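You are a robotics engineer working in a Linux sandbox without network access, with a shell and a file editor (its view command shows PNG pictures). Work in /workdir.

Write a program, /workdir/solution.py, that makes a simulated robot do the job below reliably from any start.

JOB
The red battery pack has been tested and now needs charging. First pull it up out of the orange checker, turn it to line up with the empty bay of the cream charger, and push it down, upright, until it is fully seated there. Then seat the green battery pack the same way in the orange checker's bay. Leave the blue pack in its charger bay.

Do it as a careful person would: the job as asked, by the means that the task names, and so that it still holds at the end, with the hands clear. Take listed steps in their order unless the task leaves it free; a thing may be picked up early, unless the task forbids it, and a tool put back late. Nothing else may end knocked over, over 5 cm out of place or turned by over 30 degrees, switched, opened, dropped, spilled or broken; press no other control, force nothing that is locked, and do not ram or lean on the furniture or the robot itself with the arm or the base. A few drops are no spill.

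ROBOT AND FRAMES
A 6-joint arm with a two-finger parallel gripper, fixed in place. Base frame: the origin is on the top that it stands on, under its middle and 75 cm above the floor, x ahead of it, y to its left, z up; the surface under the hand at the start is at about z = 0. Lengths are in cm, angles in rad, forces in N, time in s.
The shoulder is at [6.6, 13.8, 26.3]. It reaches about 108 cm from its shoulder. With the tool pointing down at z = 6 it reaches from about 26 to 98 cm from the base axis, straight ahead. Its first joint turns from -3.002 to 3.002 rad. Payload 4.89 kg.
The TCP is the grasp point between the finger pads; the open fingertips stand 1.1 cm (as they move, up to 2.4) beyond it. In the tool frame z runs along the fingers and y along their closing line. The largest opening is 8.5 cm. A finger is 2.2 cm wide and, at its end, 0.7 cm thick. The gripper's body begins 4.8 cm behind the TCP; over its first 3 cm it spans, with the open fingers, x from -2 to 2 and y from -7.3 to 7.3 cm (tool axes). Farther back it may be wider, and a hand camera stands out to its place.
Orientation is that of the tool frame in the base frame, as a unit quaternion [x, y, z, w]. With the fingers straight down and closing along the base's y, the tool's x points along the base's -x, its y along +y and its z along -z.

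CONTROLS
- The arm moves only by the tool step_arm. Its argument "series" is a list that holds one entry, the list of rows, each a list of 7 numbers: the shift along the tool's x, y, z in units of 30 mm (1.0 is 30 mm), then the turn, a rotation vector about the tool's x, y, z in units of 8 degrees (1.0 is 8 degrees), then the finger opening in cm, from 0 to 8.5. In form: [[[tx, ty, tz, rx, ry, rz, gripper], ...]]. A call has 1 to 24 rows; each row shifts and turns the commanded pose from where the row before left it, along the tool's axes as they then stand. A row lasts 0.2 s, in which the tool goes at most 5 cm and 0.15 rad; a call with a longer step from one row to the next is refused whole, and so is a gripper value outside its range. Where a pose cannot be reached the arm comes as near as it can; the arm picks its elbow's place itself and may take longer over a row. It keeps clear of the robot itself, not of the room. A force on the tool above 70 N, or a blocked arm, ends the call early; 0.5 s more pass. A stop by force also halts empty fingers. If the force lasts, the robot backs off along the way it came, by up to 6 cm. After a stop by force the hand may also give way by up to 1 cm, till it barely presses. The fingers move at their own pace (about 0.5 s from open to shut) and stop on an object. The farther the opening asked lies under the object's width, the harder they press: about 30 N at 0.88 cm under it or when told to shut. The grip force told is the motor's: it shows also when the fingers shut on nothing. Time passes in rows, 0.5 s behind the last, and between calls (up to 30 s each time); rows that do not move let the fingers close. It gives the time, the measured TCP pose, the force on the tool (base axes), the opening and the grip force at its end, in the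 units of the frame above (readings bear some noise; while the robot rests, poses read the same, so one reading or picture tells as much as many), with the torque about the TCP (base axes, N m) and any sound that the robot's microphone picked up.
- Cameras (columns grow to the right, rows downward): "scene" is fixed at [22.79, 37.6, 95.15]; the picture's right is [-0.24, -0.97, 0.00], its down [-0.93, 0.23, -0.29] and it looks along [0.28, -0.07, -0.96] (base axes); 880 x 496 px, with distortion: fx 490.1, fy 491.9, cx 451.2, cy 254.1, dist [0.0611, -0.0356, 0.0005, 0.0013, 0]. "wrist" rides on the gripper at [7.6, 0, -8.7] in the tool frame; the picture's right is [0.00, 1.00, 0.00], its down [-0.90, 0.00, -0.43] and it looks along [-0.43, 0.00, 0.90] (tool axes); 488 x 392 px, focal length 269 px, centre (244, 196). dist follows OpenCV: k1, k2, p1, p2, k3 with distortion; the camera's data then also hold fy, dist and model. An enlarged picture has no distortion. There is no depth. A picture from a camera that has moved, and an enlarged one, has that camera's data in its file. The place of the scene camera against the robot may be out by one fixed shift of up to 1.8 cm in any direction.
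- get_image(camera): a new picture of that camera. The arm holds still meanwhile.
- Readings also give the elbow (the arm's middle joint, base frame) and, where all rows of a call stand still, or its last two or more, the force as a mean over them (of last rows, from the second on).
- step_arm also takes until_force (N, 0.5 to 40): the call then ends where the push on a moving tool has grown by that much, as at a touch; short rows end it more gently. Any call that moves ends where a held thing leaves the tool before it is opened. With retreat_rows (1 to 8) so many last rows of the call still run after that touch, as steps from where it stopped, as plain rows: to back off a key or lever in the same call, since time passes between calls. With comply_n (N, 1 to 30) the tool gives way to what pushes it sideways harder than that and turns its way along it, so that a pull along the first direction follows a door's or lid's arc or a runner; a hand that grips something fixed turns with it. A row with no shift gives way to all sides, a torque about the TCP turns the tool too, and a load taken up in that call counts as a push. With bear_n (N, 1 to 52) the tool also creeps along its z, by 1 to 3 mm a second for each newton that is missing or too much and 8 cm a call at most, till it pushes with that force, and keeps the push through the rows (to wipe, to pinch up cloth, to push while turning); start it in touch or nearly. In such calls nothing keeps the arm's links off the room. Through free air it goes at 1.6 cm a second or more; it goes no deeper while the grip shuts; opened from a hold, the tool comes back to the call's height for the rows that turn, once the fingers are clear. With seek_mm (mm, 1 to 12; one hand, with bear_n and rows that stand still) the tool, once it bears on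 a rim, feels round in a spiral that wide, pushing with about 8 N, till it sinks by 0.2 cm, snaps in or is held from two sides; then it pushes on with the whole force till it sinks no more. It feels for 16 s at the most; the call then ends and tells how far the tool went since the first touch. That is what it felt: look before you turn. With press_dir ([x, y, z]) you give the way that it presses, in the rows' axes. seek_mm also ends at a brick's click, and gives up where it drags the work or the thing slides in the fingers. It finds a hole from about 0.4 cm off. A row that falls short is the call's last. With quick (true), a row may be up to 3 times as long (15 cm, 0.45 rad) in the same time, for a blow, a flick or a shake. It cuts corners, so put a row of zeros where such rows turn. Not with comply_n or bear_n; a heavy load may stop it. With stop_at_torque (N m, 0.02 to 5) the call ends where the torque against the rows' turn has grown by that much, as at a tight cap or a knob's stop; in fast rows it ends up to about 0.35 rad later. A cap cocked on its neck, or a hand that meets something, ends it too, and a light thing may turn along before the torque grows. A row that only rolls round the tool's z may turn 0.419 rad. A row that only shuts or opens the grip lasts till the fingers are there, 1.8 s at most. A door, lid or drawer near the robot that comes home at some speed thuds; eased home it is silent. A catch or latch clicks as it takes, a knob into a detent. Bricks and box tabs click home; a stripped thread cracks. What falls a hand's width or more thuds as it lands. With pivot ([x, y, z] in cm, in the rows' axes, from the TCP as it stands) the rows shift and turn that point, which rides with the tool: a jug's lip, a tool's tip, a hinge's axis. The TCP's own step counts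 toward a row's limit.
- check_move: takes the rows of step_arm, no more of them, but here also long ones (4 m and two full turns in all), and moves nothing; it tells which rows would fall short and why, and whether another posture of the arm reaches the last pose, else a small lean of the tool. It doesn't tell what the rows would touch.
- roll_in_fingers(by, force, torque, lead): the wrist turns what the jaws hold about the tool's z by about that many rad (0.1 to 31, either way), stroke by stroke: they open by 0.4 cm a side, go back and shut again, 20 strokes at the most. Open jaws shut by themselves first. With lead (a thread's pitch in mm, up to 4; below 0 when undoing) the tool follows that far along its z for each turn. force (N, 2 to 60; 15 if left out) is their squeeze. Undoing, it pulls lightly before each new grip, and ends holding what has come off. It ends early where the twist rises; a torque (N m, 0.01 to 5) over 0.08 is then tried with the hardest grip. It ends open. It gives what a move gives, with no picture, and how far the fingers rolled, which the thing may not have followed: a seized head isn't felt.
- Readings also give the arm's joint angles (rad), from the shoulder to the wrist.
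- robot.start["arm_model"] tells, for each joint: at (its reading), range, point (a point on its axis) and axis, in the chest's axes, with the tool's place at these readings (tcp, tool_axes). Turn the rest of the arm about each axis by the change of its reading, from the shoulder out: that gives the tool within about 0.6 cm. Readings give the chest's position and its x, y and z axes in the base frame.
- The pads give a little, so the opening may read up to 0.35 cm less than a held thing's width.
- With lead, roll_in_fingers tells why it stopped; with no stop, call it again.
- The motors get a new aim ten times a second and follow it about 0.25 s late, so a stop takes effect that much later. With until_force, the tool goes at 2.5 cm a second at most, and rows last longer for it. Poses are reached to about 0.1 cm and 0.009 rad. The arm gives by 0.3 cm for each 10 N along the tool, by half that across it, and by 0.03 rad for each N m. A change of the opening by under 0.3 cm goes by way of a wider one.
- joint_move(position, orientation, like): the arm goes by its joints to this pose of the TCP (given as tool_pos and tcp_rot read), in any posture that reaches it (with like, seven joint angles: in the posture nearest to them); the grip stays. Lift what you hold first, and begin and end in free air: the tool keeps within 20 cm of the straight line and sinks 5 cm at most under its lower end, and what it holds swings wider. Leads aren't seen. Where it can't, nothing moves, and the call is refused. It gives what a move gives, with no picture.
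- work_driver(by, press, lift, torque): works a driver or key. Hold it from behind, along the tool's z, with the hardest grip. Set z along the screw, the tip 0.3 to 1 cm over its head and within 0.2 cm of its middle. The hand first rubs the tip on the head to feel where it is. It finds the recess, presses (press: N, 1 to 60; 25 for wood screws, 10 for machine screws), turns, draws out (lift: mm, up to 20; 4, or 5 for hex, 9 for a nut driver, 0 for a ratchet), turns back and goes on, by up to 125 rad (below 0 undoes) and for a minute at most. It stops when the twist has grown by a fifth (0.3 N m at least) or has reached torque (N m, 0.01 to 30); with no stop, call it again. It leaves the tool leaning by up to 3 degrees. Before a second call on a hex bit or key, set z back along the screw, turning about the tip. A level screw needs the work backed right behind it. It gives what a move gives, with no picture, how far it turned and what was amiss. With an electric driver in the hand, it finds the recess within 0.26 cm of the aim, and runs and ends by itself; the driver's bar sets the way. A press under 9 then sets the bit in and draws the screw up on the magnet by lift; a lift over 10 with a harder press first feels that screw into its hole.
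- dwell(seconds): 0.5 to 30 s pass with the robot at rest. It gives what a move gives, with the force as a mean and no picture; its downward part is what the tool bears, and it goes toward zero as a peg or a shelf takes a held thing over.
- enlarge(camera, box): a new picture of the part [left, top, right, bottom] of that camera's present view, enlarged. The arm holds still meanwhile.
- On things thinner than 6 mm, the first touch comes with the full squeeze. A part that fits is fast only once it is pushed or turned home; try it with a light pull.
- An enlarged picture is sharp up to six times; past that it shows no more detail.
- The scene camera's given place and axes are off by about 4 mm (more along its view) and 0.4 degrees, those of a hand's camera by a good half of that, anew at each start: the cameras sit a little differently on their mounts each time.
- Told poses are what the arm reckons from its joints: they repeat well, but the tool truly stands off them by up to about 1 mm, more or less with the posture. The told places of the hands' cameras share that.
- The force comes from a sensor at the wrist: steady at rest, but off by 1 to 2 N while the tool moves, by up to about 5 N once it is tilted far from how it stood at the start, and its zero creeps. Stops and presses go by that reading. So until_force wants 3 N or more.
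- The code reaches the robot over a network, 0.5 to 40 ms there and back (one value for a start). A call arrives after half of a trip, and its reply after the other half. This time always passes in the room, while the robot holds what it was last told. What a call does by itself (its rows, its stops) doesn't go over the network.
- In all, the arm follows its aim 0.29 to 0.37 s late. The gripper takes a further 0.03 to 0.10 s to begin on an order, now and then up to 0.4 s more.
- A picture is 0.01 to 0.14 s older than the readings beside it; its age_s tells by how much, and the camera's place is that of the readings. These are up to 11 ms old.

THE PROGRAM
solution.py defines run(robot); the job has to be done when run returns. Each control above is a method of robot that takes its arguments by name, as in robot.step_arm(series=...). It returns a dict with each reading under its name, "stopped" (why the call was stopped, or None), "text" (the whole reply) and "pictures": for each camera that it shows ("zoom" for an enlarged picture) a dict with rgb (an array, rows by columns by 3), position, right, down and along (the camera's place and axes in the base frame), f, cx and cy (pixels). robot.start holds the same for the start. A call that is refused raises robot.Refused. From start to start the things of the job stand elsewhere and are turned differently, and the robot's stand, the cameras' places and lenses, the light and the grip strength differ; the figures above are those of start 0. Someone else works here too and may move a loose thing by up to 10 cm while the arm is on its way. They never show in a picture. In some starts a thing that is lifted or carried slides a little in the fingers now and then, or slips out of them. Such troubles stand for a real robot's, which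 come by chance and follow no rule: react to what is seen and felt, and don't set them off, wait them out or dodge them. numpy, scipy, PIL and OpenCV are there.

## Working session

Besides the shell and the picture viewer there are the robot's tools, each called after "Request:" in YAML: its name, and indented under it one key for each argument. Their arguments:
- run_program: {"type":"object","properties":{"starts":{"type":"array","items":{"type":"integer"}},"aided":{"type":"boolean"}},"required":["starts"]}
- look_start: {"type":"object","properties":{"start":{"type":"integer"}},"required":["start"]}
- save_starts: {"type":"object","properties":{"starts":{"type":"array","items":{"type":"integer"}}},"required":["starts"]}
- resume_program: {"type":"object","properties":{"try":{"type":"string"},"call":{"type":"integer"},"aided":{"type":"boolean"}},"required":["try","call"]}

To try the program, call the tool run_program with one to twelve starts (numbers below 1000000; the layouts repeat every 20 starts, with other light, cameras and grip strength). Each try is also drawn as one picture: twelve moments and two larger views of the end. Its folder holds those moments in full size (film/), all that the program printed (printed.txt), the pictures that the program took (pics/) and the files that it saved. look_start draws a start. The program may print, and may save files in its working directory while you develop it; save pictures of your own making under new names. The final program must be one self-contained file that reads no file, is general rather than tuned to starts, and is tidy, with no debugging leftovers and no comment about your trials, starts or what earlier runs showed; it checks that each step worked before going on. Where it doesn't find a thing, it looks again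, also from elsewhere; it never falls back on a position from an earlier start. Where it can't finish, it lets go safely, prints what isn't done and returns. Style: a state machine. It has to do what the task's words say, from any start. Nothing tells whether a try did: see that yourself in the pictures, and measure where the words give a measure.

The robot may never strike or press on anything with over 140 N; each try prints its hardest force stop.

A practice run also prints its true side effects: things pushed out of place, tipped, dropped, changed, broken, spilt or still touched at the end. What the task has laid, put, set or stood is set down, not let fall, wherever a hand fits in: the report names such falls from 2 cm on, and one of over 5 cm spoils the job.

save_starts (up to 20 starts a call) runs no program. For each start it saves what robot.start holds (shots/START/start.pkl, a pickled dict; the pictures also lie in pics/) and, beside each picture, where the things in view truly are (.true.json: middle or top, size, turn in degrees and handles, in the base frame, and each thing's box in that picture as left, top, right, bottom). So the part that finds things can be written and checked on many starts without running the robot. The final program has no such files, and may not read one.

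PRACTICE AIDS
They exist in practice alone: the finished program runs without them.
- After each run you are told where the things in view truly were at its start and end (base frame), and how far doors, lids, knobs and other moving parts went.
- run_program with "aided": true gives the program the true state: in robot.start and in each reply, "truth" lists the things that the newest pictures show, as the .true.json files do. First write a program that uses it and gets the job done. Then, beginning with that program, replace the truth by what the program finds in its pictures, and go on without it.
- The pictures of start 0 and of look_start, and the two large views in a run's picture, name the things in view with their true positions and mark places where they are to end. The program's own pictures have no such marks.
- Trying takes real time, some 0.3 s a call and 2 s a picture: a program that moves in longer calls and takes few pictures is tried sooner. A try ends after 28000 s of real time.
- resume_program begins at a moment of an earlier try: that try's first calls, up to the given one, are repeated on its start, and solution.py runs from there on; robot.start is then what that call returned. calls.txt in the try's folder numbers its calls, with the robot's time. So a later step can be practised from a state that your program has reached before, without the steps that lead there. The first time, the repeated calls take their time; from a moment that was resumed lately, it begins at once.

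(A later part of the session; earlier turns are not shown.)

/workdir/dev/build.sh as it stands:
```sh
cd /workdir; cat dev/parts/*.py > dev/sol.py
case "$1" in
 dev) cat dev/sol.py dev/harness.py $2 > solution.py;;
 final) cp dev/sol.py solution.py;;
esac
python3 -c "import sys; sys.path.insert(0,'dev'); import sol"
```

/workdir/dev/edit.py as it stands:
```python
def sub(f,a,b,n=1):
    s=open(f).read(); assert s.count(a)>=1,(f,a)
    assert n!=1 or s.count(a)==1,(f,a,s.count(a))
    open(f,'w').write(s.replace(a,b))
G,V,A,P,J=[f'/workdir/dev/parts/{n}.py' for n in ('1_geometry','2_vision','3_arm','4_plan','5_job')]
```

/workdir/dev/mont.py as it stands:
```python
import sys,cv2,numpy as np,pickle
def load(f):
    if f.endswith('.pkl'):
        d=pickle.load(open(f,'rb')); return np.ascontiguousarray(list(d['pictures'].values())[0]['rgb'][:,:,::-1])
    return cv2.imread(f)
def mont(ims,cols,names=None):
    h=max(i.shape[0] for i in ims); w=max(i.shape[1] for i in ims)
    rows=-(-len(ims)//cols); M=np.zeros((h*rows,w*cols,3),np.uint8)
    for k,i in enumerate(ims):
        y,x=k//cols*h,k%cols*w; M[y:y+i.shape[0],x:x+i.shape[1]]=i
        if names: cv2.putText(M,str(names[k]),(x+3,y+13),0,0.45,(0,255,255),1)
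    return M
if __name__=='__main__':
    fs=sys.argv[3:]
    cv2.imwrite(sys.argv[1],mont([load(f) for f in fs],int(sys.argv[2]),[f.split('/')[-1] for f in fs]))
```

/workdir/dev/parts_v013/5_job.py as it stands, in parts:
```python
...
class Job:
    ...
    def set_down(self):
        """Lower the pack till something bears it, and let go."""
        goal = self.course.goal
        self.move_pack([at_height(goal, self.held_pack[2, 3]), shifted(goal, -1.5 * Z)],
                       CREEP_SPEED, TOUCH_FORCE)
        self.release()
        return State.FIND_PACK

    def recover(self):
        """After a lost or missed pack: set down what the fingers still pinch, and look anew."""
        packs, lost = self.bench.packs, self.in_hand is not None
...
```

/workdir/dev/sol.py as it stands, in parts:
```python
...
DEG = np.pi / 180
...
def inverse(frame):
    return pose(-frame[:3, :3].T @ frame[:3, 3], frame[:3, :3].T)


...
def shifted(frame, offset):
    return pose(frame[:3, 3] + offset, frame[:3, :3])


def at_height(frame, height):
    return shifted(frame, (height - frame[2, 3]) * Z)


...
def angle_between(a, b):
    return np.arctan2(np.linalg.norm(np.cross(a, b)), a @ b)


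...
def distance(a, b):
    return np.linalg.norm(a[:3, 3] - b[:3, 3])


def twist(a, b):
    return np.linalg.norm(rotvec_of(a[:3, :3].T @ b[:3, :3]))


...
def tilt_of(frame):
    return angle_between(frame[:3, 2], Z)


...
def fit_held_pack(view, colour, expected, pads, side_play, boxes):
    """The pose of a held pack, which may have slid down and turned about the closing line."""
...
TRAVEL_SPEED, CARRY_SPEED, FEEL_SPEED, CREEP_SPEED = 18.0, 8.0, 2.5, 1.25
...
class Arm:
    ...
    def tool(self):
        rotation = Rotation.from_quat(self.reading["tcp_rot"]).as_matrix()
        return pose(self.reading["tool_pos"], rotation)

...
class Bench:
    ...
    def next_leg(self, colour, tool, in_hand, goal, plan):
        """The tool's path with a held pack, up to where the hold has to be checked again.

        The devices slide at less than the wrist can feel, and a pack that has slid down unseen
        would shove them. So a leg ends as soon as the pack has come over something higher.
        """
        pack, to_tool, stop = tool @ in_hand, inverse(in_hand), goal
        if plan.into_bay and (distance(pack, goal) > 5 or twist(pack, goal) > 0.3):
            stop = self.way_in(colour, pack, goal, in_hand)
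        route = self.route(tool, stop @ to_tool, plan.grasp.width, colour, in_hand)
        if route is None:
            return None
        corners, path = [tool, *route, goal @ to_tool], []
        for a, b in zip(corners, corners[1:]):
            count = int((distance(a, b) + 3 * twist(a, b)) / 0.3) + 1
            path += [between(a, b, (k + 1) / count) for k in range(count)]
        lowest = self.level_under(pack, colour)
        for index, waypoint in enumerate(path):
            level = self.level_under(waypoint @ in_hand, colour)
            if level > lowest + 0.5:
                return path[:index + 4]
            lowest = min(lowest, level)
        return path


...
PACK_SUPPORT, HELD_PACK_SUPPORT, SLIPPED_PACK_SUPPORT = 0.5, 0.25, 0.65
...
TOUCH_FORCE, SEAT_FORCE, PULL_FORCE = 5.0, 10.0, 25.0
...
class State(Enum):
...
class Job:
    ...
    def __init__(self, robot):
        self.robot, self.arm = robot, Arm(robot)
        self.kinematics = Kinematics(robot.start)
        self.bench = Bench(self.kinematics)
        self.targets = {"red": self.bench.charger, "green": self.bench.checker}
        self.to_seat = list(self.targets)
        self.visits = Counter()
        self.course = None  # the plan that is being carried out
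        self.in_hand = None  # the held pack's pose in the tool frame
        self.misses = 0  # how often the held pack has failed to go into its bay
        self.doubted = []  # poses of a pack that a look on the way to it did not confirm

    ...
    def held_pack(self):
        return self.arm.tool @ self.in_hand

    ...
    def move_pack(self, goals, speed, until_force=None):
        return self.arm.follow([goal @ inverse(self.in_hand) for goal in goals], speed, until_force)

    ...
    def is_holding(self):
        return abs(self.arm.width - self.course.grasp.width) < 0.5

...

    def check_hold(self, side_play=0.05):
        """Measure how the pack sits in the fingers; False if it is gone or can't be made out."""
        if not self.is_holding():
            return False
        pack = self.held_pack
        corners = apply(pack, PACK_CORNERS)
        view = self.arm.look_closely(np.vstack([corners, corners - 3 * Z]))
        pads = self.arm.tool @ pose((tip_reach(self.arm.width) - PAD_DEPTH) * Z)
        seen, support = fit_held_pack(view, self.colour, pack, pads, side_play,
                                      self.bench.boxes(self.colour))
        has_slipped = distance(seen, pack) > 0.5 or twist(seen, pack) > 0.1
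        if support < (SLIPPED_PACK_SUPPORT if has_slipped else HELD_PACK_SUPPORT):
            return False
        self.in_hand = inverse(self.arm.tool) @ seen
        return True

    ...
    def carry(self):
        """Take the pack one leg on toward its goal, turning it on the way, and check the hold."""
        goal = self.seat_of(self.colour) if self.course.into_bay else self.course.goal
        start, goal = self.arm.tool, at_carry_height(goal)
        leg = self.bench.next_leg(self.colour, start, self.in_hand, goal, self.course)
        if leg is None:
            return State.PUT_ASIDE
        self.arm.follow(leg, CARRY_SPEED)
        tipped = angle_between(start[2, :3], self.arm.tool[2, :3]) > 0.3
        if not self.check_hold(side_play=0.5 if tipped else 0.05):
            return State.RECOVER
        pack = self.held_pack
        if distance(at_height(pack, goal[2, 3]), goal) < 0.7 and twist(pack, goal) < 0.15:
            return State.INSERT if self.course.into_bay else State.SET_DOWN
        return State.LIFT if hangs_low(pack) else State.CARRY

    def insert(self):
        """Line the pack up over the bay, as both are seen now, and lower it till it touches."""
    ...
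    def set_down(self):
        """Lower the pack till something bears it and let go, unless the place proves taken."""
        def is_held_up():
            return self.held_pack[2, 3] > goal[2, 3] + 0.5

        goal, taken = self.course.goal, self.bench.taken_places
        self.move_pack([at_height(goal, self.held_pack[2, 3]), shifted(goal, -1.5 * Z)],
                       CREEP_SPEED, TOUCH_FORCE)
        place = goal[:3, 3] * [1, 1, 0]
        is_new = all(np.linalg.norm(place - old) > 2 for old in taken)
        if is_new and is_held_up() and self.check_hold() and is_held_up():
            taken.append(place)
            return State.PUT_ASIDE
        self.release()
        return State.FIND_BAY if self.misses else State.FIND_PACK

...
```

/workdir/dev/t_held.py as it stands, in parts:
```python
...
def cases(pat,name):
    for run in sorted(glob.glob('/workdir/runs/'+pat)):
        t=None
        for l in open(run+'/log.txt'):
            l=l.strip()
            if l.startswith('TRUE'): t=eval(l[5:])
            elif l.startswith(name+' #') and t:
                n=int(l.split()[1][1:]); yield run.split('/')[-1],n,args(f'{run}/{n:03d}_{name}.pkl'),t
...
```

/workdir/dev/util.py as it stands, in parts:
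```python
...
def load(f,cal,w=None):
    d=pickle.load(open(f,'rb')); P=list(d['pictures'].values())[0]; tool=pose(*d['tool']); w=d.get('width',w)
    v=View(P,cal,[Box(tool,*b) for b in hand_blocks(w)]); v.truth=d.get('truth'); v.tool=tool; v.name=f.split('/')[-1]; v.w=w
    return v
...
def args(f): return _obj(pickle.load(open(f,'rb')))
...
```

View /workdir/dev/a.png

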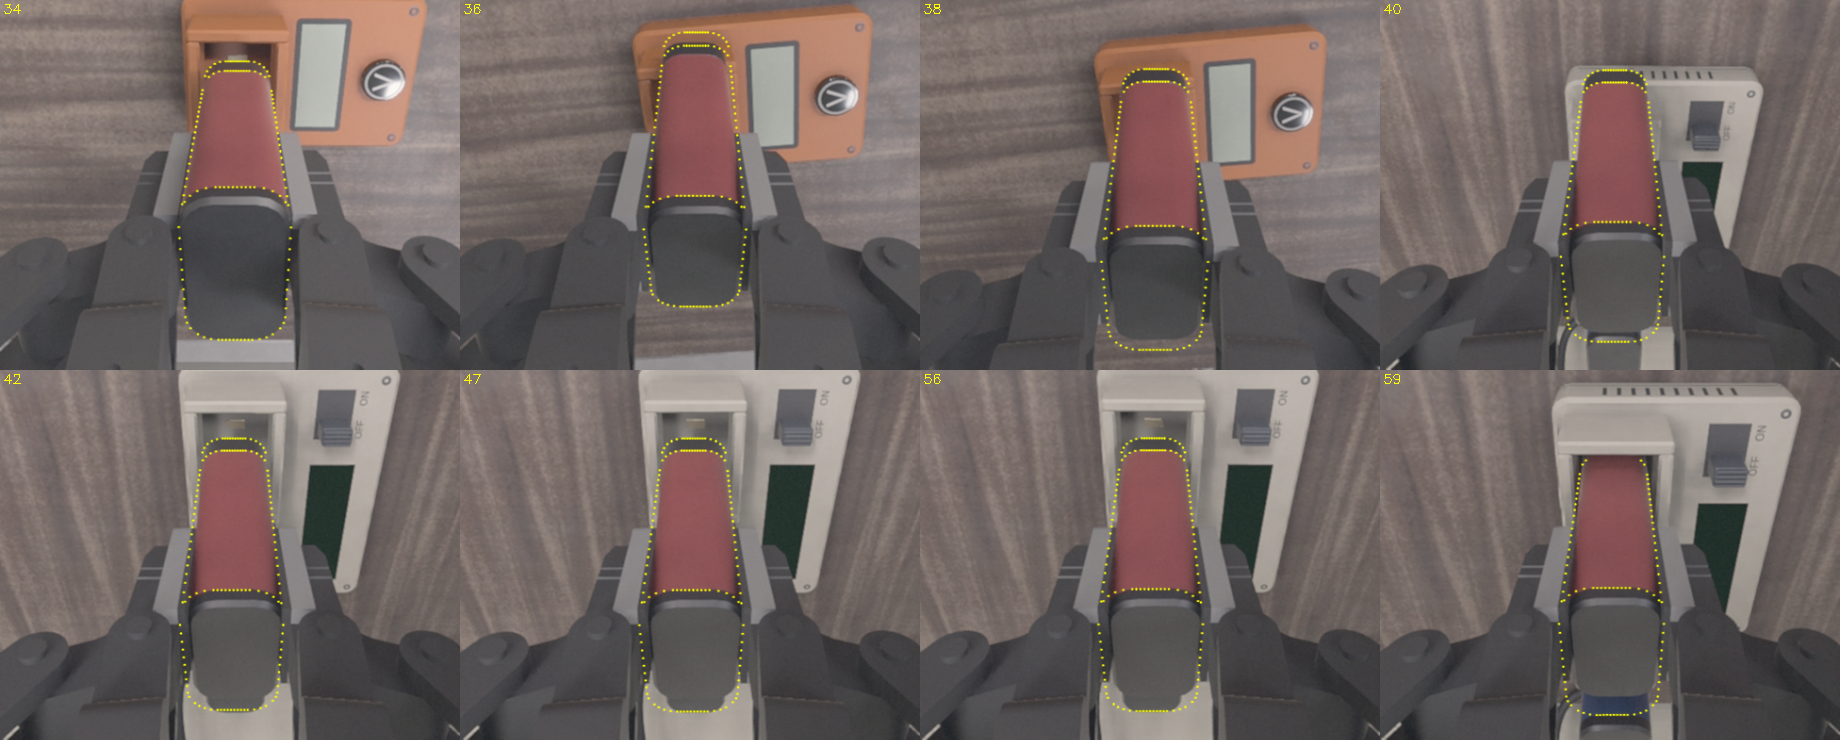

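```bash
cd /workdir && cat dev/t_held.py; python3 - <<'E'
import sys; sys.path.insert(0,'/workdir/dev')
from util import *
for n in (34,36,38,40,42,45,47,49,52,54,56,59,83,85,87,89,92,94):
    a=list(args(f'runs/018_start120/{n:03d}_fit_held_pack.pkl')); out=[]
    for sp in (0.05,0.25,0.5):
        a[4]=sp; p,s=fit_held_pack(*a); h=inverse(a[3])@p
        out.append(f'{h[0,3]:5.2f} {h[2,3]:5.2f} {np.degrees(np.arctan2(h[0,2],-h[2,2])):5.1f} s {s:.2f}')
    print(n,' | '.join(out))
E
```

```text
import sys,re; sys.path.insert(0,'/workdir/dev')
from util import *
def cases(pat,name):
    for run in sorted(glob.glob('/workdir/runs/'+pat)):
        t=None
        for l in open(run+'/log.txt'):
            l=l.strip()
            if l.startswith('TRUE'): t=eval(l[5:])
            elif l.startswith(name+' #') and t:
                n=int(l.split()[1][1:]); yield run.split('/')[-1],n,args(f'{run}/{n:03d}_{name}.pkl'),t
if __name__=='__main__':
    E={}
    for run,n,a,t in cases(sys.argv[1],'fit_held_pack'):
        c,yaw,tilt=min(t,key=lambda x:np.linalg.norm(x[0]-a[2][:3,3]))
        p,s=fit_held_pack(*a); q=p if s>0.3 else a[2]
        e=(q[:3,3]-c)@a[3][:3,:3]; dt=tilt_of(q)/DEG-tilt; kind='up' if a[3][2,2]<-.8 and tilt<30 else 'other'
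        E.setdefault(kind,[]).append([*e,dt,s])
        if np.linalg.norm(e)>(0.25 if kind=='up' else .4) or abs(dt)>4 or s<.5: print(run,n,kind,e,f'dt {dt:.0f} s {s:.2f} true slide',(c-a[2][:3,3])@a[3][:3,:3],tilt,round(tilt_of(a[2])/DEG))
    for k,v in E.items(): print(k,len(v),'rms',np.sqrt(np.mean(np.square(v),0)))
34  0.04  0.46   0.2 s 0.97 |  0.04  0.46   0.2 s 0.97 |  0.04  0.46   0.2 s 0.97
36  0.15  1.34 -12.6 s 0.67 | -0.23  1.65 -10.8 s 1.00 | -0.23  1.65 -10.8 s 1.00
38  0.03  1.20  -9.0 s 0.89 | -0.21  1.69 -10.8 s 1.00 | -0.21  1.69 -10.8 s 1.00
40 -0.01  1.14  -9.0 s 0.89 | -0.13  1.38  -9.9 s 0.92 | -0.14  1.39  -9.9 s 0.91
42  0.00  1.12  -8.7 s 0.80 |  0.06  1.02  -8.3 s 0.89 |  0.06  1.01  -8.3 s 0.89
45  0.01  1.14  -8.9 s 0.72 |  0.26  0.62  -6.9 s 0.88 | -0.24  1.66 -10.9 s 0.84
47  0.01  1.06  -8.5 s 0.91 |  0.03  1.02  -8.3 s 0.89 |  0.04  1.02  -8.3 s 0.89
49  0.03  1.04  -8.6 s 0.89 |  0.02  1.06  -8.7 s 0.89 |  0.07  0.98  -8.3 s 0.88
52  0.04  1.08  -8.7 s 0.72 |  0.28  0.56  -6.7 s 0.88 |  0.30  0.54  -6.7 s 0.88
54  0.05  1.05  -8.5 s 0.75 |  0.12  0.91  -8.0 s 0.88 |  0.12  0.91  -8.0 s 0.88
56  0.06  1.00  -8.3 s 0.89 |  0.08  0.97  -8.1 s 0.89 |  0.08  0.97  -8.1 s 0.89
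59  0.01  0.89  -6.4 s 0.82 |  0.03  0.88  -6.5 s 0.82 |  0.06  0.86  -6.7 s 0.84
83 -0.01  0.43   0.2 s 0.98 | -0.04  0.46   0.2 s 0.98 | -0.04  0.46   0.2 s 0.98
85  0.08  4.74 -12.4 s 0.94 |  0.03  4.84 -13.0 s 0.98 |  0.02  4.84 -13.1 s 0.98
87  0.05  4.78 -12.4 s 0.94 |  0.00  4.86 -12.9 s 0.97 | -0.00  4.87 -13.0 s 0.97
89  0.32  4.70 -15.7 s 0.84 |  0.24  4.94 -16.4 s 0.95 |  0.46  4.31 -14.5 s 0.89
92  0.31  4.77 -15.7 s 0.89 |  0.25  4.91 -16.2 s 0.95 |  0.25  4.92 -16.3 s 0.95
94  0.30  4.68 -15.7 s 0.91 |  0.31  4.65 -15.6 s 0.91 |  0.31  4.65 -15.5 s 0.91
```

```bash
cd /workdir && cat > dev/t2.py <<'E'
from t_held import *
R=[]
for pat in sys.argv[1:]:
  for run,n,a,t in cases(pat,'fit_held_pack'):
    a=list(a)
    if a[4]>0.1 or (run=='011_start8' and 50<n<115): continue
    c,yaw,tilt=min(t,key=lambda x:np.linalg.norm(x[0]-a[2][:3,3]))
    if np.linalg.norm(c-a[2][:3,3])<0.25 and abs(tilt-tilt_of(a[2])/DEG)<3: continue
    out=[];r=[]
    for sp in (0.05,0.5):
        a[4]=sp; p,s=fit_held_pack(*a); e=np.linalg.norm(p[:3,3]-c); r+=[e,s]
        out.append(f'ch {distance(p,a[2]):.1f} {twist(p,a[2])/DEG:3.0f} err {e:.2f} {tilt_of(p)/DEG-tilt:3.0f} s {s:.2f}')
    R.append(r)
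    if abs(r[0]-r[2])>0.15 or min(r[0],r[2])>0.4: print(run,n,' | '.join(out),flush=True)
R=np.array(R); print(len(R),'narrow',R[:,0].mean(),'wide',R[:,2].mean(),[np.where(R[:,3]>R[:,1]+b,R[:,2],R[:,0]).mean().round(3) for b in (0,0.03,0.06,0.1)])
E
cd dev; (python3 t2.py '008_*' '010_*' '011_*' > /tmp/a.txt &  python3 t2.py '012_*' '013_*' '015_*' '017_*' > /tmp/b.txt; wait); cat /tmp/a.txt /tmp/b.txt
```

```text
008_start1 164 ch 0.5   5 err 1.16  -8 s 0.94 | ch 0.5   9 err 0.51  -4 s 0.91
008_start1 185 ch 0.8   8 err 1.46 -11 s 0.94 | ch 0.6  14 err 0.59  -4 s 0.92
008_start1 224 ch 3.3   1 err 0.29   1 s 0.75 | ch 3.5   0 err 0.09   0 s 1.00
008_start5 69 ch 0.3   0 err 0.06   0 s 1.00 | ch 0.4   1 err 0.22   1 s 1.00
008_start5 114 ch 1.1  10 err 1.11 -35 s 0.62 | ch 1.0  28 err 0.54   3 s 0.85
008_start5 116 ch 0.9   1 err 0.66 -33 s 0.67 | ch 1.6  31 err 0.95  -3 s 0.97
008_start5 135 ch 1.0  13 err 1.03 -38 s 0.50 | ch 0.9  27 err 0.57   3 s 0.89
008_start5 190 ch 0.4   7 err 0.74  -1 s 0.48 | ch 0.5   7 err 0.27  -2 s 0.73
008_start5 229 ch 1.4   2 err 0.21  -1 s 0.77 | ch 0.9   3 err 0.39   0 s 0.97
010_start16 69 ch 1.4   1 err 0.34   1 s 0.73 | ch 1.8   0 err 0.11   0 s 1.00
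010_start16 71 ch 0.0   0 err 0.32   1 s 0.75 | ch 0.4   1 err 0.09   0 s 1.00
010_start16 73 ch 0.1   0 err 0.30  -1 s 0.78 | ch 0.4   1 err 0.06  -0 s 1.00
010_start16 75 ch 0.1   0 err 0.20   0 s 0.92 | ch 0.3   1 err 0.05   0 s 0.98
011_start0 42 ch 2.1   4 err 1.25  -1 s 0.77 | ch 2.4   3 err 1.48  -2 s 0.73
011_start0 44 ch 0.0   0 err 1.25  -1 s 0.73 | ch 0.3   1 err 0.98  -1 s 0.78
011_start10 329 ch 0.2   2 err 0.28  -1 s 0.55 | ch 0.4   3 err 0.05  -0 s 0.69
011_start8 42 ch 1.3   9 err 4.54 -29 s 0.54 | ch 0.7  16 err 3.00 -22 s 0.67
011_start8 44 ch 2.1  30 err 2.61 -12 s 0.58 | ch 3.4  32 err 1.12 -10 s 0.70
011_start8 46 ch 0.6  14 err 2.73 -25 s 0.52 | ch 1.1   4 err 1.54 -16 s 0.47
011_start8 48 ch 0.2   3 err 2.89 -23 s 0.48 | ch 1.0   4 err 1.79 -22 s 0.66
38 narrow 0.6653709607602806 wide 0.42343733803150924 [np.float64(0.487), np.float64(0.488), np.float64(0.495), np.float64(0.499)]
012_start16 42 ch 1.0  10 err 4.30 -26 s 0.56 | ch 0.6  12 err 3.58 -24 s 0.62
012_start16 60 ch 0.4   6 err 3.77  28 s 0.75 | ch 0.3   1 err 3.67  23 s 0.81
012_start16 113 ch 2.4   1 err 0.27   1 s 0.75 | ch 2.3   0 err 0.08   1 s 1.00
012_start16 115 ch 0.0   0 err 0.25   1 s 0.75 | ch 0.2   1 err 0.08   1 s 1.00
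012_start9 40 ch 1.7   1 err 0.42   1 s 0.89 | ch 1.7   1 err 0.46   1 s 0.91
012_start9 42 ch 0.1   0 err 0.30   1 s 0.73 | ch 0.4   1 err 0.13   0 s 0.97
012_start9 44 ch 0.1   0 err 0.30   1 s 0.75 | ch 0.3   1 err 0.04   0 s 1.00
013_start13 388 ch 4.3  13 err 0.89  -2 s 0.61 | ch 3.7   2 err 0.94 -12 s 0.52
013_start7 432 ch 0.1   0 err 0.17   0 s 0.95 | ch 0.3   1 err 0.54   1 s 0.98
013_start7 446 ch 0.1   0 err 0.44  -1 s 0.97 | ch 0.2   0 err 0.53  -1 s 0.95
013_start7 453 ch 0.1   0 err 0.47  -1 s 0.95 | ch 0.1   0 err 0.53  -1 s 0.95
013_start7 460 ch 0.1   0 err 0.60  -1 s 0.94 | ch 0.5   1 err 0.01   0 s 1.00
013_start7 467 ch 0.5   0 err 0.48  -1 s 0.94 | ch 0.9   1 err 0.05   0 s 1.00
013_start7 474 ch 0.1   0 err 0.55  -1 s 0.94 | ch 0.5   1 err 0.07   0 s 1.00
013_start7 481 ch 0.2   0 err 0.35  -1 s 0.95 | ch 0.6   1 err 0.06  -0 s 1.00
013_start7 485 ch 0.2   0 err 0.50  -1 s 0.95 | ch 0.1   0 err 0.60  -1 s 0.95
015_start1 98 ch 1.4   1 err 0.54   1 s 0.86 | ch 1.3   1 err 0.63   1 s 0.84
015_start1 100 ch 0.0   0 err 0.42   1 s 0.75 | ch 0.5   1 err 0.05   0 s 1.00
015_start1 102 ch 0.5   1 err 0.51  -1 s 0.80 | ch 1.0   2 err 0.03   0 s 1.00
015_start1 104 ch 0.0   0 err 0.49  -0 s 0.80 | ch 0.5   1 err 0.07   0 s 1.00
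015_start1 106 ch 0.0   0 err 0.57  -1 s 0.84 | ch 0.5   1 err 0.12  -0 s 1.00
015_start1 113 ch 0.1   0 err 0.49  -1 s 0.77 | ch 0.5   1 err 0.12  -0 s 1.00
015_start1 120 ch 0.1   0 err 0.37  -1 s 0.75 | ch 0.4   1 err 0.10  -0 s 1.00
015_start13 202 ch 2.7   1 err 0.38   1 s 0.75 | ch 3.0   0 err 0.02   0 s 1.00
015_start13 204 ch 0.1   0 err 0.29   1 s 0.75 | ch 0.4   1 err 0.03   0 s 1.00
015_start13 206 ch 0.3   0 err 0.40  -1 s 0.81 | ch 0.6   1 err 0.08   0 s 1.00
015_start13 211 ch 0.0   0 err 0.33   0 s 0.77 | ch 0.4   1 err 0.12   1 s 0.78
015_start13 213 ch 0.0   0 err 0.37  -1 s 0.73 | ch 0.2   0 err 0.19  -1 s 0.77
015_start13 218 ch 0.2   2 err 0.44   1 s 1.00 | ch 0.6   1 err 0.28  -0 s 1.00
017_start4 57 ch 2.1  25 err 0.95  -3 s 0.88 | ch 1.7  29 err 0.44   1 s 1.00
017_start4 59 ch 0.0   0 err 0.94  -3 s 0.84 | ch 0.5   5 err 0.47   2 s 0.88
017_start4 63 ch 0.6  20 err 0.76  12 s 1.00 | ch 0.5   0 err 0.36  -8 s 0.97
017_start4 149 ch 2.1   0 err 0.58   0 s 0.50 | ch 1.8   0 err 0.10   0 s 1.00
57 narrow 0.4558603946239945 wide 0.3021660121704794 [np.float64(0.309), np.float64(0.313), np.float64(0.338), np.float64(0.367)]
```

```bash
cd /workdir && cat > dev/t2.py <<'E'
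from t_held import *
R=[]
for pat in sys.argv[2:]:
  for run,n,a,t in cases(pat,'fit_held_pack'):
    a=list(a); sp0=a[4]
    if (run=='011_start8' and 50<n<115): continue
    c,yaw,tilt=min(t,key=lambda x:np.linalg.norm(x[0]-a[2][:3,3]))
    r=[run,n,sp0,np.linalg.norm(c-a[2][:3,3]),tilt]
    for sp in (0.05,0.5):
        a[4]=sp; p,s=fit_held_pack(*a); e=np.linalg.norm(p[:3,3]-c)+0.05*abs(tilt_of(p)/DEG-tilt); r+=[e,s,distance(p,a[2]),twist(p,a[2])]
    R.append(r)
pickle.dump(R,open(sys.argv[1],'wb'))
E
cd dev; (python3 t2.py /tmp/a.pkl '008_*' '010_*' '011_*' '017_*' &  python3 t2.py /tmp/b.pkl '012_*' '013_*' '015_*' ; wait); cat > t3.py <<'E'
import pickle,numpy as np
R=pickle.load(open('/tmp/a.pkl','rb'))+pickle.load(open('/tmp/b.pkl','rb'))
N=[r[:2] for r in R]; A=np.array([r[2:] for r in R],float); sp,e0,tilt,en,sn,dn,tn,ew,sw,dw,tw=A.T
def rep(name,w):
    e=np.minimum(np.where(w,ew,en),2); ok=e0<0.25
    print(f'{name:28s} mean {e.mean():.3f} nominal {e[ok].mean():.3f} bad nominal {(e[ok]>0.4).sum()} slipped {e[~ok].mean():.3f} bad {(e[~ok]>0.4).sum()}')
print(len(R),(e0<.25).sum()); tip=sp>.1; sl=(dn>0.5)|(tn>0.1)
rep('now',tip); rep('narrow',tip&False); rep('wide',tip|True); rep('slip',tip|sl)
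for b in (0,.03,.06,.1,.15):
    rep(f'better {b}',sw>sn+b); rep(f'slip|better {b}',tip|sl|(sw>sn+b)); rep(f'slip|better {b}&>.95',tip|sl|((sw>sn+b)&(sw>.95)))
E
python3 t3.py
```

```text
821 714
now                          mean 0.154 nominal 0.100 bad nominal 4 slipped 0.513 bad 39
narrow                       mean 0.163 nominal 0.100 bad nominal 3 slipped 0.587 bad 46
wide                         mean 0.147 nominal 0.114 bad nominal 13 slipped 0.368 bad 26
slip                         mean 0.143 nominal 0.099 bad nominal 4 slipped 0.440 bad 37
better 0                     mean 0.144 nominal 0.107 bad nominal 10 slipped 0.393 bad 28
slip|better 0                mean 0.140 nominal 0.106 bad nominal 10 slipped 0.366 bad 27
slip|better 0&>.95           mean 0.139 nominal 0.103 bad nominal 9 slipped 0.381 bad 27
better 0.03                  mean 0.144 nominal 0.107 bad nominal 10 slipped 0.396 bad 28
slip|better 0.03             mean 0.140 nominal 0.106 bad nominal 10 slipped 0.369 bad 27
slip|better 0.03&>.95        mean 0.139 nominal 0.103 bad nominal 9 slipped 0.382 bad 27
better 0.06                  mean 0.144 nominal 0.104 bad nominal 7 slipped 0.406 bad 28
slip|better 0.06             mean 0.139 nominal 0.103 bad nominal 8 slipped 0.379 bad 27
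slip|better 0.06&>.95        mean 0.138 nominal 0.101 bad nominal 7 slipped 0.381 bad 27
better 0.1                   mean 0.143 nominal 0.101 bad nominal 4 slipped 0.423 bad 31
slip|better 0.1              mean 0.138 nominal 0.100 bad nominal 5 slipped 0.397 bad 30
slip|better 0.1&>.95         mean 0.138 nominal 0.099 bad nominal 5 slipped 0.399 bad 30
better 0.15                  mean 0.144 nominal 0.100 bad nominal 4 slipped 0.435 bad 31
slip|better 0.15             mean 0.138 nominal 0.099 bad nominal 5 slipped 0.399 bad 30
slip|better 0.15&>.95        mean 0.138 nominal 0.099 bad nominal 5 slipped 0.399 bad 30
```

```bash
cd /workdir && cat > dev/e6.py <<'E'
from edit import *
sub(J, '''    def check_hold(self, side_play=0.05):
        """Measure how the pack sits in the fingers; False if it is gone or can't be made out."""
        if not self.is_holding():
            return False
        pack = self.held_pack
''', '''    def check_hold(self, was_tipped=False):
        """Measure how the pack sits in the fingers; False if it is gone or can't be made out."""
        def has_slipped():
            return distance(seen, pack) > 0.5 or twist(seen, pack) > 0.1

        if not self.is_holding():
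            return False
        pack, boxes = self.held_pack, self.bench.boxes(self.colour)
''')
sub(J, '''        seen, support = fit_held_pack(view, self.colour, pack, pads, side_play,
                                      self.bench.boxes(self.colour))
        has_slipped = distance(seen, pack) > 0.5 or twist(seen, pack) > 0.1
        if support < (SLIPPED_PACK_SUPPORT if has_slipped else HELD_PACK_SUPPORT):
''', '''        seen, support = fit_held_pack(view, self.colour, pack, pads, 0.05, boxes)
        # One view tells a sideways slide poorly, so it is allowed for only with a reason.
        to_beat = 0.0 if was_tipped or has_slipped() else support + 0.1
        if to_beat < 1:
            freer_fit = fit_held_pack(view, self.colour, pack, pads, 0.5, boxes)
            if freer_fit[1] > to_beat:
                seen, support = freer_fit
        if support < (SLIPPED_PACK_SUPPORT if has_slipped() else HELD_PACK_SUPPORT):
''')
sub(J, '''        tipped = angle_between(start[2, :3], self.arm.tool[2, :3]) > 0.3
        if not self.check_hold(side_play=0.5 if tipped else 0.05):
''', '''        if not self.check_hold(was_tipped=angle_between(start[2, :3], self.arm.tool[2, :3]) > 0.3):
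''')
sub(J, '''        goal, taken = self.course.goal, self.bench.taken_places
        self.move_pack([at_height(goal, self.held_pack[2, 3]), shifted(goal, -1.5 * Z)],
                       CREEP_SPEED, TOUCH_FORCE)
        place = goal[:3, 3] * [1, 1, 0]
        is_new = all(np.linalg.norm(place - old) > 2 for old in taken)
        if is_new and is_held_up() and self.check_hold() and is_held_up():
            taken.append(place)
            return State.PUT_ASIDE
''', '''        goal = self.course.goal
        self.move_pack([at_height(goal, self.held_pack[2, 3]), shifted(goal, -1.5 * Z)],
                       CREEP_SPEED, TOUCH_FORCE)
        self.landings += 1
        if self.landings == 1 and is_held_up() and self.check_hold() and is_held_up():
            self.bench.taken_places.append(goal[:3, 3] * [1, 1, 0])
            return State.PUT_ASIDE
''')
sub(J, '''        self.doubted = []''', '''        self.landings = 0  # how often it has been lowered onto the bench
        self.doubted = []''')
sub(J, '''                    self.misses = 0
''', '''                    self.misses = self.landings = 0
''')
sub(P, '''        would shove them. So a leg ends as soon as the pack has come over something higher.
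''', '''        would shove them. So legs end just before and just after the edge of something higher.
''')
sub(P, '''                return path[:index + 4]
''', '''                return path[:index - 5] if index > 15 else path[:index + 4]
''')
E
(cd dev && python3 e6.py); awk 'length>100' dev/parts/*.py; sh dev/build.sh dev
```

```text
(no output)
```

Request:
run_program:
  starts: [120,323,1,5,741,845]
  aided: true

```text
start 120: the program ran to its end; ended at 200 s after 108 calls; force stops 0; side effects: none; picture: runs/019_start120/film.png
truly, at the start (base frame, cm): battery pack middle [54.6, 50.3, 5.2], turned -45.0 degrees; second charger bay top [74.4, 41.6, 1.6], turned -135.0 degrees; battery pack middle [32.7, 40.2, 3.6], turned -109.0 degrees; checker bay top [54.6, 50.3, 1.6], turned -45.0 degrees; bench scale tare button middle [46.2, 28.7, 1.9], slid to -0.0 (shut 0.0, open 0.2); bench scale middle [56.2, 26.5, 0.9], turned -135.0 degrees; nylon bush middle [84.8, 19.4, 23.4], turned -124.0 degrees; checker button middle [50.3, 46.1, 1.8], slid to -0.0 (shut 0.0, open 0.2); washer middle [79.5, 12.7, 15.9], turned -122.0 degrees; flux brush middle [54.3, 13.0, 0.4], turned -53.0 degrees; rinsing beaker middle [65.8, 12.0, 3.8], turned -135.0 degrees; soldering station switch middle [57.6, 1.1, 9.4], slid to 0.0 (shut 0.0, open 1.0); pack checker middle [52.8, 48.5, 1.9], turned -45.0 degrees; lid middle [72.5, 3.2, 14.4], turned -135.0 degrees; iron cord middle [42.9, 12.3, 0.7]; board brush middle [72.1, 18.4, 1.7], turned -135.0 degrees
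truly, at the end (base frame, cm): battery pack middle [74.5, 41.7, 5.2], turned -134.0 degrees; second charger bay top [74.4, 41.6, 1.6], turned -135.0 degrees; battery pack middle [54.7, 50.4, 5.2], turned -45.0 degrees; checker bay top [54.6, 50.3, 1.6], turned -45.0 degrees; checker button middle [50.4, 46.1, 1.8], slid to -0.0 (shut 0.0, open 0.2); pack checker middle [52.8, 48.5, 1.9], turned -45.0 degrees; charger switch middle [71.1, 43.9, 2.2], slid to 0.0 (shut 0.0, open 1.0); bench scale tare button middle [46.2, 28.7, 1.9], slid to -0.0 (shut 0.0, open 0.2); battery pack middle [78.6, 45.8, 5.2], turned -135.0 degrees; bench scale middle [56.2, 26.5, 0.9], turned -135.0 degrees; pack charger middle [75.0, 45.2, 1.9], turned -135.0 degrees; pack charger plug middle [89.7, 52.9, 12.0], turned -45.0 degrees; nylon bush middle [84.8, 19.4, 23.4], turned -124.0 degrees; board brush middle [72.1, 18.4, 1.7], turned -135.0 degrees
truly, parts that move: bench scale tare button slides from 0 (shut) to 2 (open) mm: -0 at the start, -0 to -0 on the way, -0 at the end; checker button slides from 0 (shut) to 2 (open) mm: -0 at the start, -0 to -0 on the way, -0 at the end; soldering station switch slides from 0 (shut) to 10 (open) mm: 0 at the start, 0 to 0 on the way, 0 at the end; charger switch slides from 0 (shut) to 10 (open) mm: 0 at the start, 0 to 0 on the way, 0 at the end; top drawer unit drawer slides from 0 (shut) to 455 (open) mm: 0 at the start, 0 to 0 on the way, 0 at the end; heat dial turns from 0 (shut) to 180 (open) degrees: 0 at the start, 0 to 0 on the way, 0 at the end; second second parts cabinet drawer slides from 0 (shut) to 125 (open) mm: 0 at the start, 0 to 0 on the way, 0 at the end
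Done: the red pack is seated in the charger and the green pack in the checker.
surv find plan gras lift carr carr carr carr inse pres chec find plan gras lift carr carr carr inse pres chec fina

start 323: the program ran to its end; ended at 447 s after 232 calls; force stops 0; side effects: none; picture: runs/019_start323/film.png
truly, at the start (base frame, cm): battery pack middle [64.2, -3.0, 5.2], turned -90.0 degrees; second charger bay top [72.0, -23.2, 1.6], turned -180.0 degrees; battery pack middle [36.9, 3.8, 3.6], turned -9.0 degrees; rubber foot middle [53.4, -46.3, 23.4], turned 165.0 degrees; soldering station switch middle [31.5, -40.0, 9.4], slid to 0.0 (shut 0.0, open 1.0); lid middle [43.5, -49.0, 14.4], turned -180.0 degrees; top right parts cabinet drawer middle [54.0, -51.7, 24.8], slid to 0.0 (shut 0.0, open 12.5); washer middle [55.2, -47.3, 15.9], turned -167.0 degrees; rinsing beaker middle [45.0, -38.0, 3.8], turned -180.0 degrees; flux brush middle [37.5, -29.2, 0.4], turned -98.0 degrees; heat dial middle [28.8, -36.1, 2.7], turned to 0.0 degrees (shut 0.0, open 180.0); second right parts cabinet drawer middle [54.0, -51.7, 17.5], slid to 0.0 (shut 0.0, open 12.5); soldering station middle [31.0, -43.5, 4.4], turned 180.0 degrees; iron cord middle [29.0, -21.7, 0.7]; bench scale middle [48.5, -21.0, 0.9], turned -180.0 degrees; alcohol bottle middle [43.5, -49.0, 7.4], turned -180.0 degrees
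truly, at the end (base frame, cm): battery pack middle [72.1, -23.3, 5.2], turned -180.0 degrees; second charger bay top [72.0, -23.2, 1.6], turned -180.0 degrees; battery pack middle [64.5, -3.0, 5.2], turned -89.0 degrees; checker bay top [64.4, -3.0, 1.6], turned -89.0 degrees; checker button middle [58.4, -3.1, 1.8], slid to -0.0 (shut 0.0, open 0.2); pack checker middle [61.8, -3.0, 1.9], turned -89.0 degrees; charger switch middle [71.3, -19.2, 2.2], slid to 0.0 (shut 0.0, open 1.0); bench scale tare button middle [43.0, -12.5, 1.9], slid to -0.0 (shut 0.0, open 0.2); battery pack middle [78.0, -23.2, 5.2], turned -180.0 degrees; bench scale middle [48.5, -21.1, 0.9], turned 180.0 degrees; pack charger middle [75.0, -21.1, 1.9], turned -180.0 degrees; pack charger plug middle [90.8, -26.0, 12.0], turned -90.0 degrees; pack charger cord middle [87.2, -24.7, 2.6]; board brush middle [54.0, -38.0, 1.7], turned -180.0 degrees; rubber foot middle [53.4, -46.3, 23.4], turned 165.0 degrees
truly, parts that move: soldering station switch slides from 0 (shut) to 10 (open) mm: 0 at the start, 0 to 0 on the way, 0 at the end; top right parts cabinet drawer slides from 0 (shut) to 125 (open) mm: 0 at the start, 0 to 0 on the way, 0 at the end; heat dial turns from 0 (shut) to 180 (open) degrees: 0 at the start, 0 to 0 on the way, 0 at the end; second right parts cabinet drawer slides from 0 (shut) to 125 (open) mm: 0 at the start, 0 to 0 on the way, 0 at the end; checker button slides from 0 (shut) to 2 (open) mm: -0 at the start, -0 to -0 on the way, -0 at the end; charger switch slides from 0 (shut) to 10 (open) mm: 0 at the start, 0 to 0 on the way, 0 at the end; bench scale tare button slides from 0 (shut) to 2 (open) mm: -0 at the start, -0 to -0 on the way, -0 at the end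; second second parts cabinet drawer slides from 0 (shut) to 125 (open) mm: 0 at the start, 0 to 0 on the way, 0 at the end
The green pack has slipped; taking it afresh.
The green pack has slipped; taking it afresh.
The green pack has slipped; taking it afresh.
Done: the red pack is seated in the charger and the green pack in the checker.
surv find plan gras lift lift carr carr carr carr inse pres chec find plan gras lift carr reco find plan gras lift carr set_ find plan gras lift carr set_ find plan gras lift lift carr reco find plan gras lift reco find plan gras reco find plan gras lift carr set_ find plan gras lift carr carr carr inse pres chec fina

start 1: the program ran to its end; ended at 165 s after 95 calls; force stops 0; side effects: none; picture: runs/019_start1/film.png
truly, at the start (base frame, cm): battery pack middle [8.0, 74.2, 5.2], turned 0.0 degrees; second charger bay top [28.2, 82.0, 1.6], turned -90.0 degrees; battery pack middle [3.4, 44.8, 3.6], turned -6.0 degrees; checker bay top [8.0, 74.2, 1.6], turned 0.0 degrees; soldering station switch middle [45.0, 41.5, 9.4], slid to 0.0 (shut 0.0, open 1.0); soldering iron middle [37.1, 28.0, 4.2], turned -90.0 degrees; iron cord middle [26.7, 39.0, 0.7]; heat dial middle [41.1, 38.8, 2.7], turned to 0.0 degrees (shut 0.0, open 180.0); iron stand middle [36.0, 28.0, 2.9], turned -90.0 degrees; soldering station middle [48.5, 41.0, 4.4], turned -90.0 degrees; flux brush middle [34.2, 47.5, 0.4], turned -8.0 degrees; wire offcut middle [21.4, 22.4, 0.1], turned -33.0 degrees; lid middle [54.0, 53.5, 14.4], turned -90.0 degrees; brass wool middle [41.5, 19.5, 2.0], slid to -0.0 (shut 0.0, open 1.0); bench scale tare button middle [17.4, 53.0, 1.9], slid to -0.0 (shut 0.0, open 0.2); brass wool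 tip cleaner middle [41.5, 19.5, 1.4], turned -90.0 degrees
truly, at the end (base frame, cm): battery pack middle [28.3, 82.2, 5.2], turned -90.0 degrees; second charger bay top [28.2, 82.0, 1.6], turned -90.0 degrees; battery pack middle [8.0, 74.2, 5.2], turned 0.0 degrees; checker bay top [8.0, 74.2, 1.6], turned 0.0 degrees; checker button middle [8.0, 68.2, 1.8], slid to -0.0 (shut 0.0, open 0.2); pack checker middle [8.0, 71.6, 1.9], turned 0.0 degrees; charger switch middle [24.2, 81.3, 2.2], slid to 0.0 (shut 0.0, open 1.0); bench scale tare button middle [17.4, 53.0, 1.9], slid to -0.0 (shut 0.0, open 0.2); battery pack middle [28.2, 88.0, 5.2], turned -90.0 degrees; bench scale middle [26.0, 58.5, 0.9], turned -90.0 degrees; pack charger middle [26.1, 85.0, 1.9], turned -90.0 degrees; pack charger plug middle [31.0, 100.8, 12.0], turned 0.0 degrees; pack charger cord middle [29.7, 97.2, 2.6]; board brush middle [43.0, 64.0, 1.7], turned -90.0 degrees
truly, parts that move: soldering station switch slides from 0 (shut) to 10 (open) mm: 0 at the start, 0 to 0 on the way, 0 at the end; heat dial turns from 0 (shut) to 180 (open) degrees: 0 at the start, 0 to 0 on the way, 0 at the end; brass wool slides from 0 (shut) to 10 (open) mm: -0 at the start, -0 to -0 on the way, -0 at the end; bench scale tare button slides from 0 (shut) to 2 (open) mm: -0 at the start, -0 to -0 on the way, -0 at the end; checker button slides from 0 (shut) to 2 (open) mm: -0 at the start, -0 to -0 on the way, -0 at the end; charger switch slides from 0 (shut) to 10 (open) mm: 0 at the start, 0 to 0 on the way, 0 at the end; sprung jaw of the board holder slides from 0 (shut) to 14 (open) mm: 3.8 at the start, 3.8 to 3.8 on the way, 3.8 at the end; second second parts cabinet drawer slides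 from 0 (shut) to 125 (open) mm: 0 at the start, 0 to 0 on the way, 0 at the end
Done: the red pack is seated in the charger and the green pack in the checker.
surv find plan gras lift carr carr carr carr inse pres chec find plan gras lift carr carr carr inse pres chec fina

start 5: the program ran to its end; ended at 362 s after 189 calls; force stops 0; side effects: none; picture: runs/019_start5/film.png
truly, at the start (base frame, cm): battery pack middle [58.1, 53.9, 5.2], turned -45.0 degrees; second charger bay top [77.9, 45.1, 1.6], turned -135.0 degrees; battery pack middle [40.0, 59.4, 3.6], turned 11.0 degrees; checker bay top [58.1, 53.9, 1.6], turned -45.0 degrees; bench scale tare button middle [49.8, 32.2, 1.9], slid to -0.0 (shut 0.0, open 0.2); checker button middle [53.9, 49.6, 1.8], slid to -0.0 (shut 0.0, open 0.2)
truly, at the end (base frame, cm): battery pack middle [78.1, 45.2, 5.2], turned -135.0 degrees; second charger bay top [77.9, 45.1, 1.6], turned -135.0 degrees; battery pack middle [58.2, 53.9, 5.2], turned -45.0 degrees; checker bay top [58.1, 53.9, 1.6], turned -45.0 degrees; checker button middle [53.9, 49.7, 1.8], slid to -0.0 (shut 0.0, open 0.2); pack checker middle [56.3, 52.1, 1.9], turned -45.0 degrees; charger switch middle [74.6, 47.4, 2.2], slid to 0.0 (shut 0.0, open 1.0); bench scale tare button middle [49.8, 32.2, 1.9], slid to -0.0 (shut 0.0, open 0.2); battery pack middle [82.2, 49.4, 5.2], turned -135.0 degrees; bench scale middle [59.8, 30.1, 0.9], turned -135.0 degrees; pack charger middle [78.6, 48.7, 1.9], turned -135.0 degrees; pack charger cord middle [89.7, 54.8, 2.6]; board brush middle [75.7, 21.9, 1.7], turned -135.0 degrees
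truly, parts that move: bench scale tare button slides from 0 (shut) to 2 (open) mm: -0 at the start, -0 to -0 on the way, -0 at the end; checker button slides from 0 (shut) to 2 (open) mm: -0 at the start, -0 to -0 on the way, -0 at the end; charger switch slides from 0 (shut) to 10 (open) mm: 0 at the start, 0 to 0 on the way, 0 at the end; third second parts cabinet drawer slides from 0 (shut) to 125 (open) mm: 0 at the start, 0 to 0 on the way, 0 at the end; soldering station switch slides from 0 (shut) to 10 (open) mm: 0 at the start, 0 to 0 on the way, 0 at the end; third right parts cabinet drawer slides from 0 (shut) to 125 (open) mm: 0 at the start, 0 to 0 on the way, 0 at the end; bottom right parts cabinet drawer slides from 0 (shut) to 125 (open) mm: 0 at the start, 0 to 0 on the way, 0 at the end; second right parts cabinet drawer slides from 0 (shut) to 125 (open) mm: 0 at the start, 0 to 0 on the way, 0 at the end
The green pack has slipped; taking it afresh.
The green pack has slipped; taking it afresh.
The green pack has slipped; taking it afresh.
Done: the red pack is seated in the charger and the green pack in the checker.
surv find plan gras lift carr carr carr carr inse pres chec find plan gras lift carr reco find plan gras lift reco find plan gras lift carr carr set_ find plan gras lift carr reco find plan gras lift carr set_ find plan gras lift carr carr carr inse pres chec fina

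start 741: the program ran to its end; ended at 210 s after 110 calls; force stops 0; side effects: none; picture: runs/019_start741/film.png
truly, at the start (base frame, cm): battery pack middle [8.0, 74.2, 5.2], turned 0.0 degrees; second charger bay top [28.2, 82.0, 1.6], turned -90.0 degrees; battery pack middle [3.4, 44.8, 3.6], turned -6.0 degrees; checker bay top [8.0, 74.2, 1.6], turned 0.0 degrees; bench scale tare button middle [17.4, 53.0, 1.9], slid to -0.0 (shut 0.0, open 0.2); checker button middle [8.0, 68.2, 1.8], slid to -0.0 (shut 0.0, open 0.2); bench scale middle [26.0, 58.5, 0.9], turned -90.0 degrees; iron cord middle [26.7, 39.0, 0.7]; pack checker middle [8.0, 71.6, 1.9], turned 0.0 degrees; flux brush middle [34.2, 47.5, 0.4], turned -8.0 degrees; soldering station switch middle [45.0, 41.5, 9.4], slid to 0.0 (shut 0.0, open 1.0); rinsing beaker middle [43.0, 55.0, 3.8], turned -90.0 degrees; soldering iron middle [37.1, 28.0, 4.2], turned -90.0 degrees; heat dial middle [41.1, 38.8, 2.7], turned to 0.0 degrees (shut 0.0, open 180.0); charger switch middle [24.2, 81.3, 2.2], slid to 0.0 (shut 0.0, open 1.0); board brush middle [43.0, 64.0, 1.7], turned -90.0 degrees
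truly, at the end (base frame, cm): battery pack middle [28.2, 82.2, 5.2], turned -91.0 degrees; second charger bay top [28.2, 82.0, 1.6], turned -90.0 degrees; battery pack middle [8.0, 74.3, 5.2], turned -1.0 degrees; checker bay top [8.0, 74.2, 1.6], turned 0.0 degrees; checker button middle [8.0, 68.2, 1.8], slid to -0.0 (shut 0.0, open 0.2); pack checker middle [8.0, 71.6, 1.9], turned 0.0 degrees; charger switch middle [24.2, 81.3, 2.2], slid to 0.0 (shut 0.0, open 1.0); bench scale tare button middle [17.4, 53.0, 1.9], slid to -0.0 (shut 0.0, open 0.2); battery pack middle [28.2, 88.0, 5.2], turned -90.0 degrees; bench scale middle [26.0, 58.5, 0.9], turned -90.0 degrees; pack charger middle [26.1, 85.0, 1.9], turned -90.0 degrees; pack charger plug middle [31.0, 100.8, 12.0], turned 0.0 degrees; pack charger cord middle [29.7, 97.2, 2.6]; nylon bush middle [51.3, 73.7, 23.4], turned -79.0 degrees; board brush middle [43.0, 64.0, 1.7], turned -90.0 degrees; rubber foot middle [51.3, 63.3, 23.4], turned -105.0 degrees
truly, parts that move: bench scale tare button slides from 0 (shut) to 2 (open) mm: -0 at the start, -0 to -0 on the way, -0 at the end; checker button slides from 0 (shut) to 2 (open) mm: -0 at the start, -0 to -0 on the way, -0 at the end; soldering station switch slides from 0 (shut) to 10 (open) mm: 0 at the start, 0 to 0 on the way, 0 at the end; heat dial turns from 0 (shut) to 180 (open) degrees: 0 at the start, 0 to 0 on the way, 0 at the end; charger switch slides from 0 (shut) to 10 (open) mm: 0 at the start, 0 to 0 on the way, 0 at the end; top drawer unit drawer slides from 0 (shut) to 455 (open) mm: 0 at the start, 0 to 0 on the way, 0 at the end; second second parts cabinet drawer slides from 0 (shut) to 125 (open) mm: 0 at the start, 0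 to 0 on the way, 0 at the end; second left parts cabinet drawer slides from 0 (shut) to 125 (open) mm: 0 at the start, 0 to 0 on the way, 0 at the end
Done: the red pack is seated in the charger and the green pack in the checker.
surv find plan gras lift carr carr carr carr inse pres chec find plan gras lift carr carr carr inse pres chec fina

start 845: the program ran to its end; ended at 171 s after 98 calls; force stops 0; side effects: none; picture: runs/019_start845/film.png
truly, at the start (base frame, cm): battery pack middle [58.1, 53.9, 5.2], turned -45.0 degrees; second charger bay top [77.9, 45.1, 1.6], turned -135.0 degrees; battery pack middle [40.0, 59.4, 3.6], turned 11.0 degrees; checker bay top [58.1, 53.9, 1.6], turned -45.0 degrees
truly, at the end (base frame, cm): battery pack middle [78.1, 45.2, 5.2], turned -135.0 degrees; second charger bay top [77.9, 45.1, 1.6], turned -135.0 degrees; battery pack middle [58.1, 53.8, 5.2], turned -45.0 degrees; checker bay top [58.1, 53.9, 1.6], turned -45.0 degrees; checker button middle [53.9, 49.6, 1.8], slid to -0.0 (shut 0.0, open 0.2); pack checker middle [56.3, 52.0, 1.9], turned -45.0 degrees; charger switch middle [74.6, 47.4, 2.2], slid to 0.0 (shut 0.0, open 1.0); bench scale tare button middle [49.8, 32.2, 1.9], slid to -0.0 (shut 0.0, open 0.2); battery pack middle [82.2, 49.4, 5.2], turned -135.0 degrees; bench scale middle [59.8, 30.1, 0.9], turned -135.0 degrees; pack charger middle [78.6, 48.7, 1.9], turned -135.0 degrees; pack charger cord middle [89.7, 54.8, 2.6]; nylon bush middle [88.3, 22.9, 23.4], turned -124.0 degrees; board brush middle [75.7, 21.9, 1.7], turned -135.0 degrees; rubber foot middle [81.0, 15.6, 23.4], turned -150.0 degrees
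truly, parts that move: checker button slides from 0 (shut) to 2 (open) mm: -0 at the start, -0 to -0 on the way, -0 at the end; charger switch slides from 0 (shut) to 10 (open) mm: 0 at the start, 0 to 0 on the way, 0 at the end; bench scale tare button slides from 0 (shut) to 2 (open) mm: -0 at the start, -0 to -0 on the way, -0 at the end; second second parts cabinet drawer slides from 0 (shut) to 125 (open) mm: 0 at the start, 0 to 0 on the way, 0 at the end; third second parts cabinet drawer slides from 0 (shut) to 125 (open) mm: 0 at the start, 0 to 0 on the way, 0 at the end; top drawer unit drawer slides from 0 (shut) to 455 (open) mm: 0 at the start, 0 to 0 on the way, 0 at the end
Done: the red pack is seated in the charger and the green pack in the checker.
surv find plan gras lift carr carr carr lift carr inse pres chec find plan gras lift carr carr carr inse pres chec fina
```

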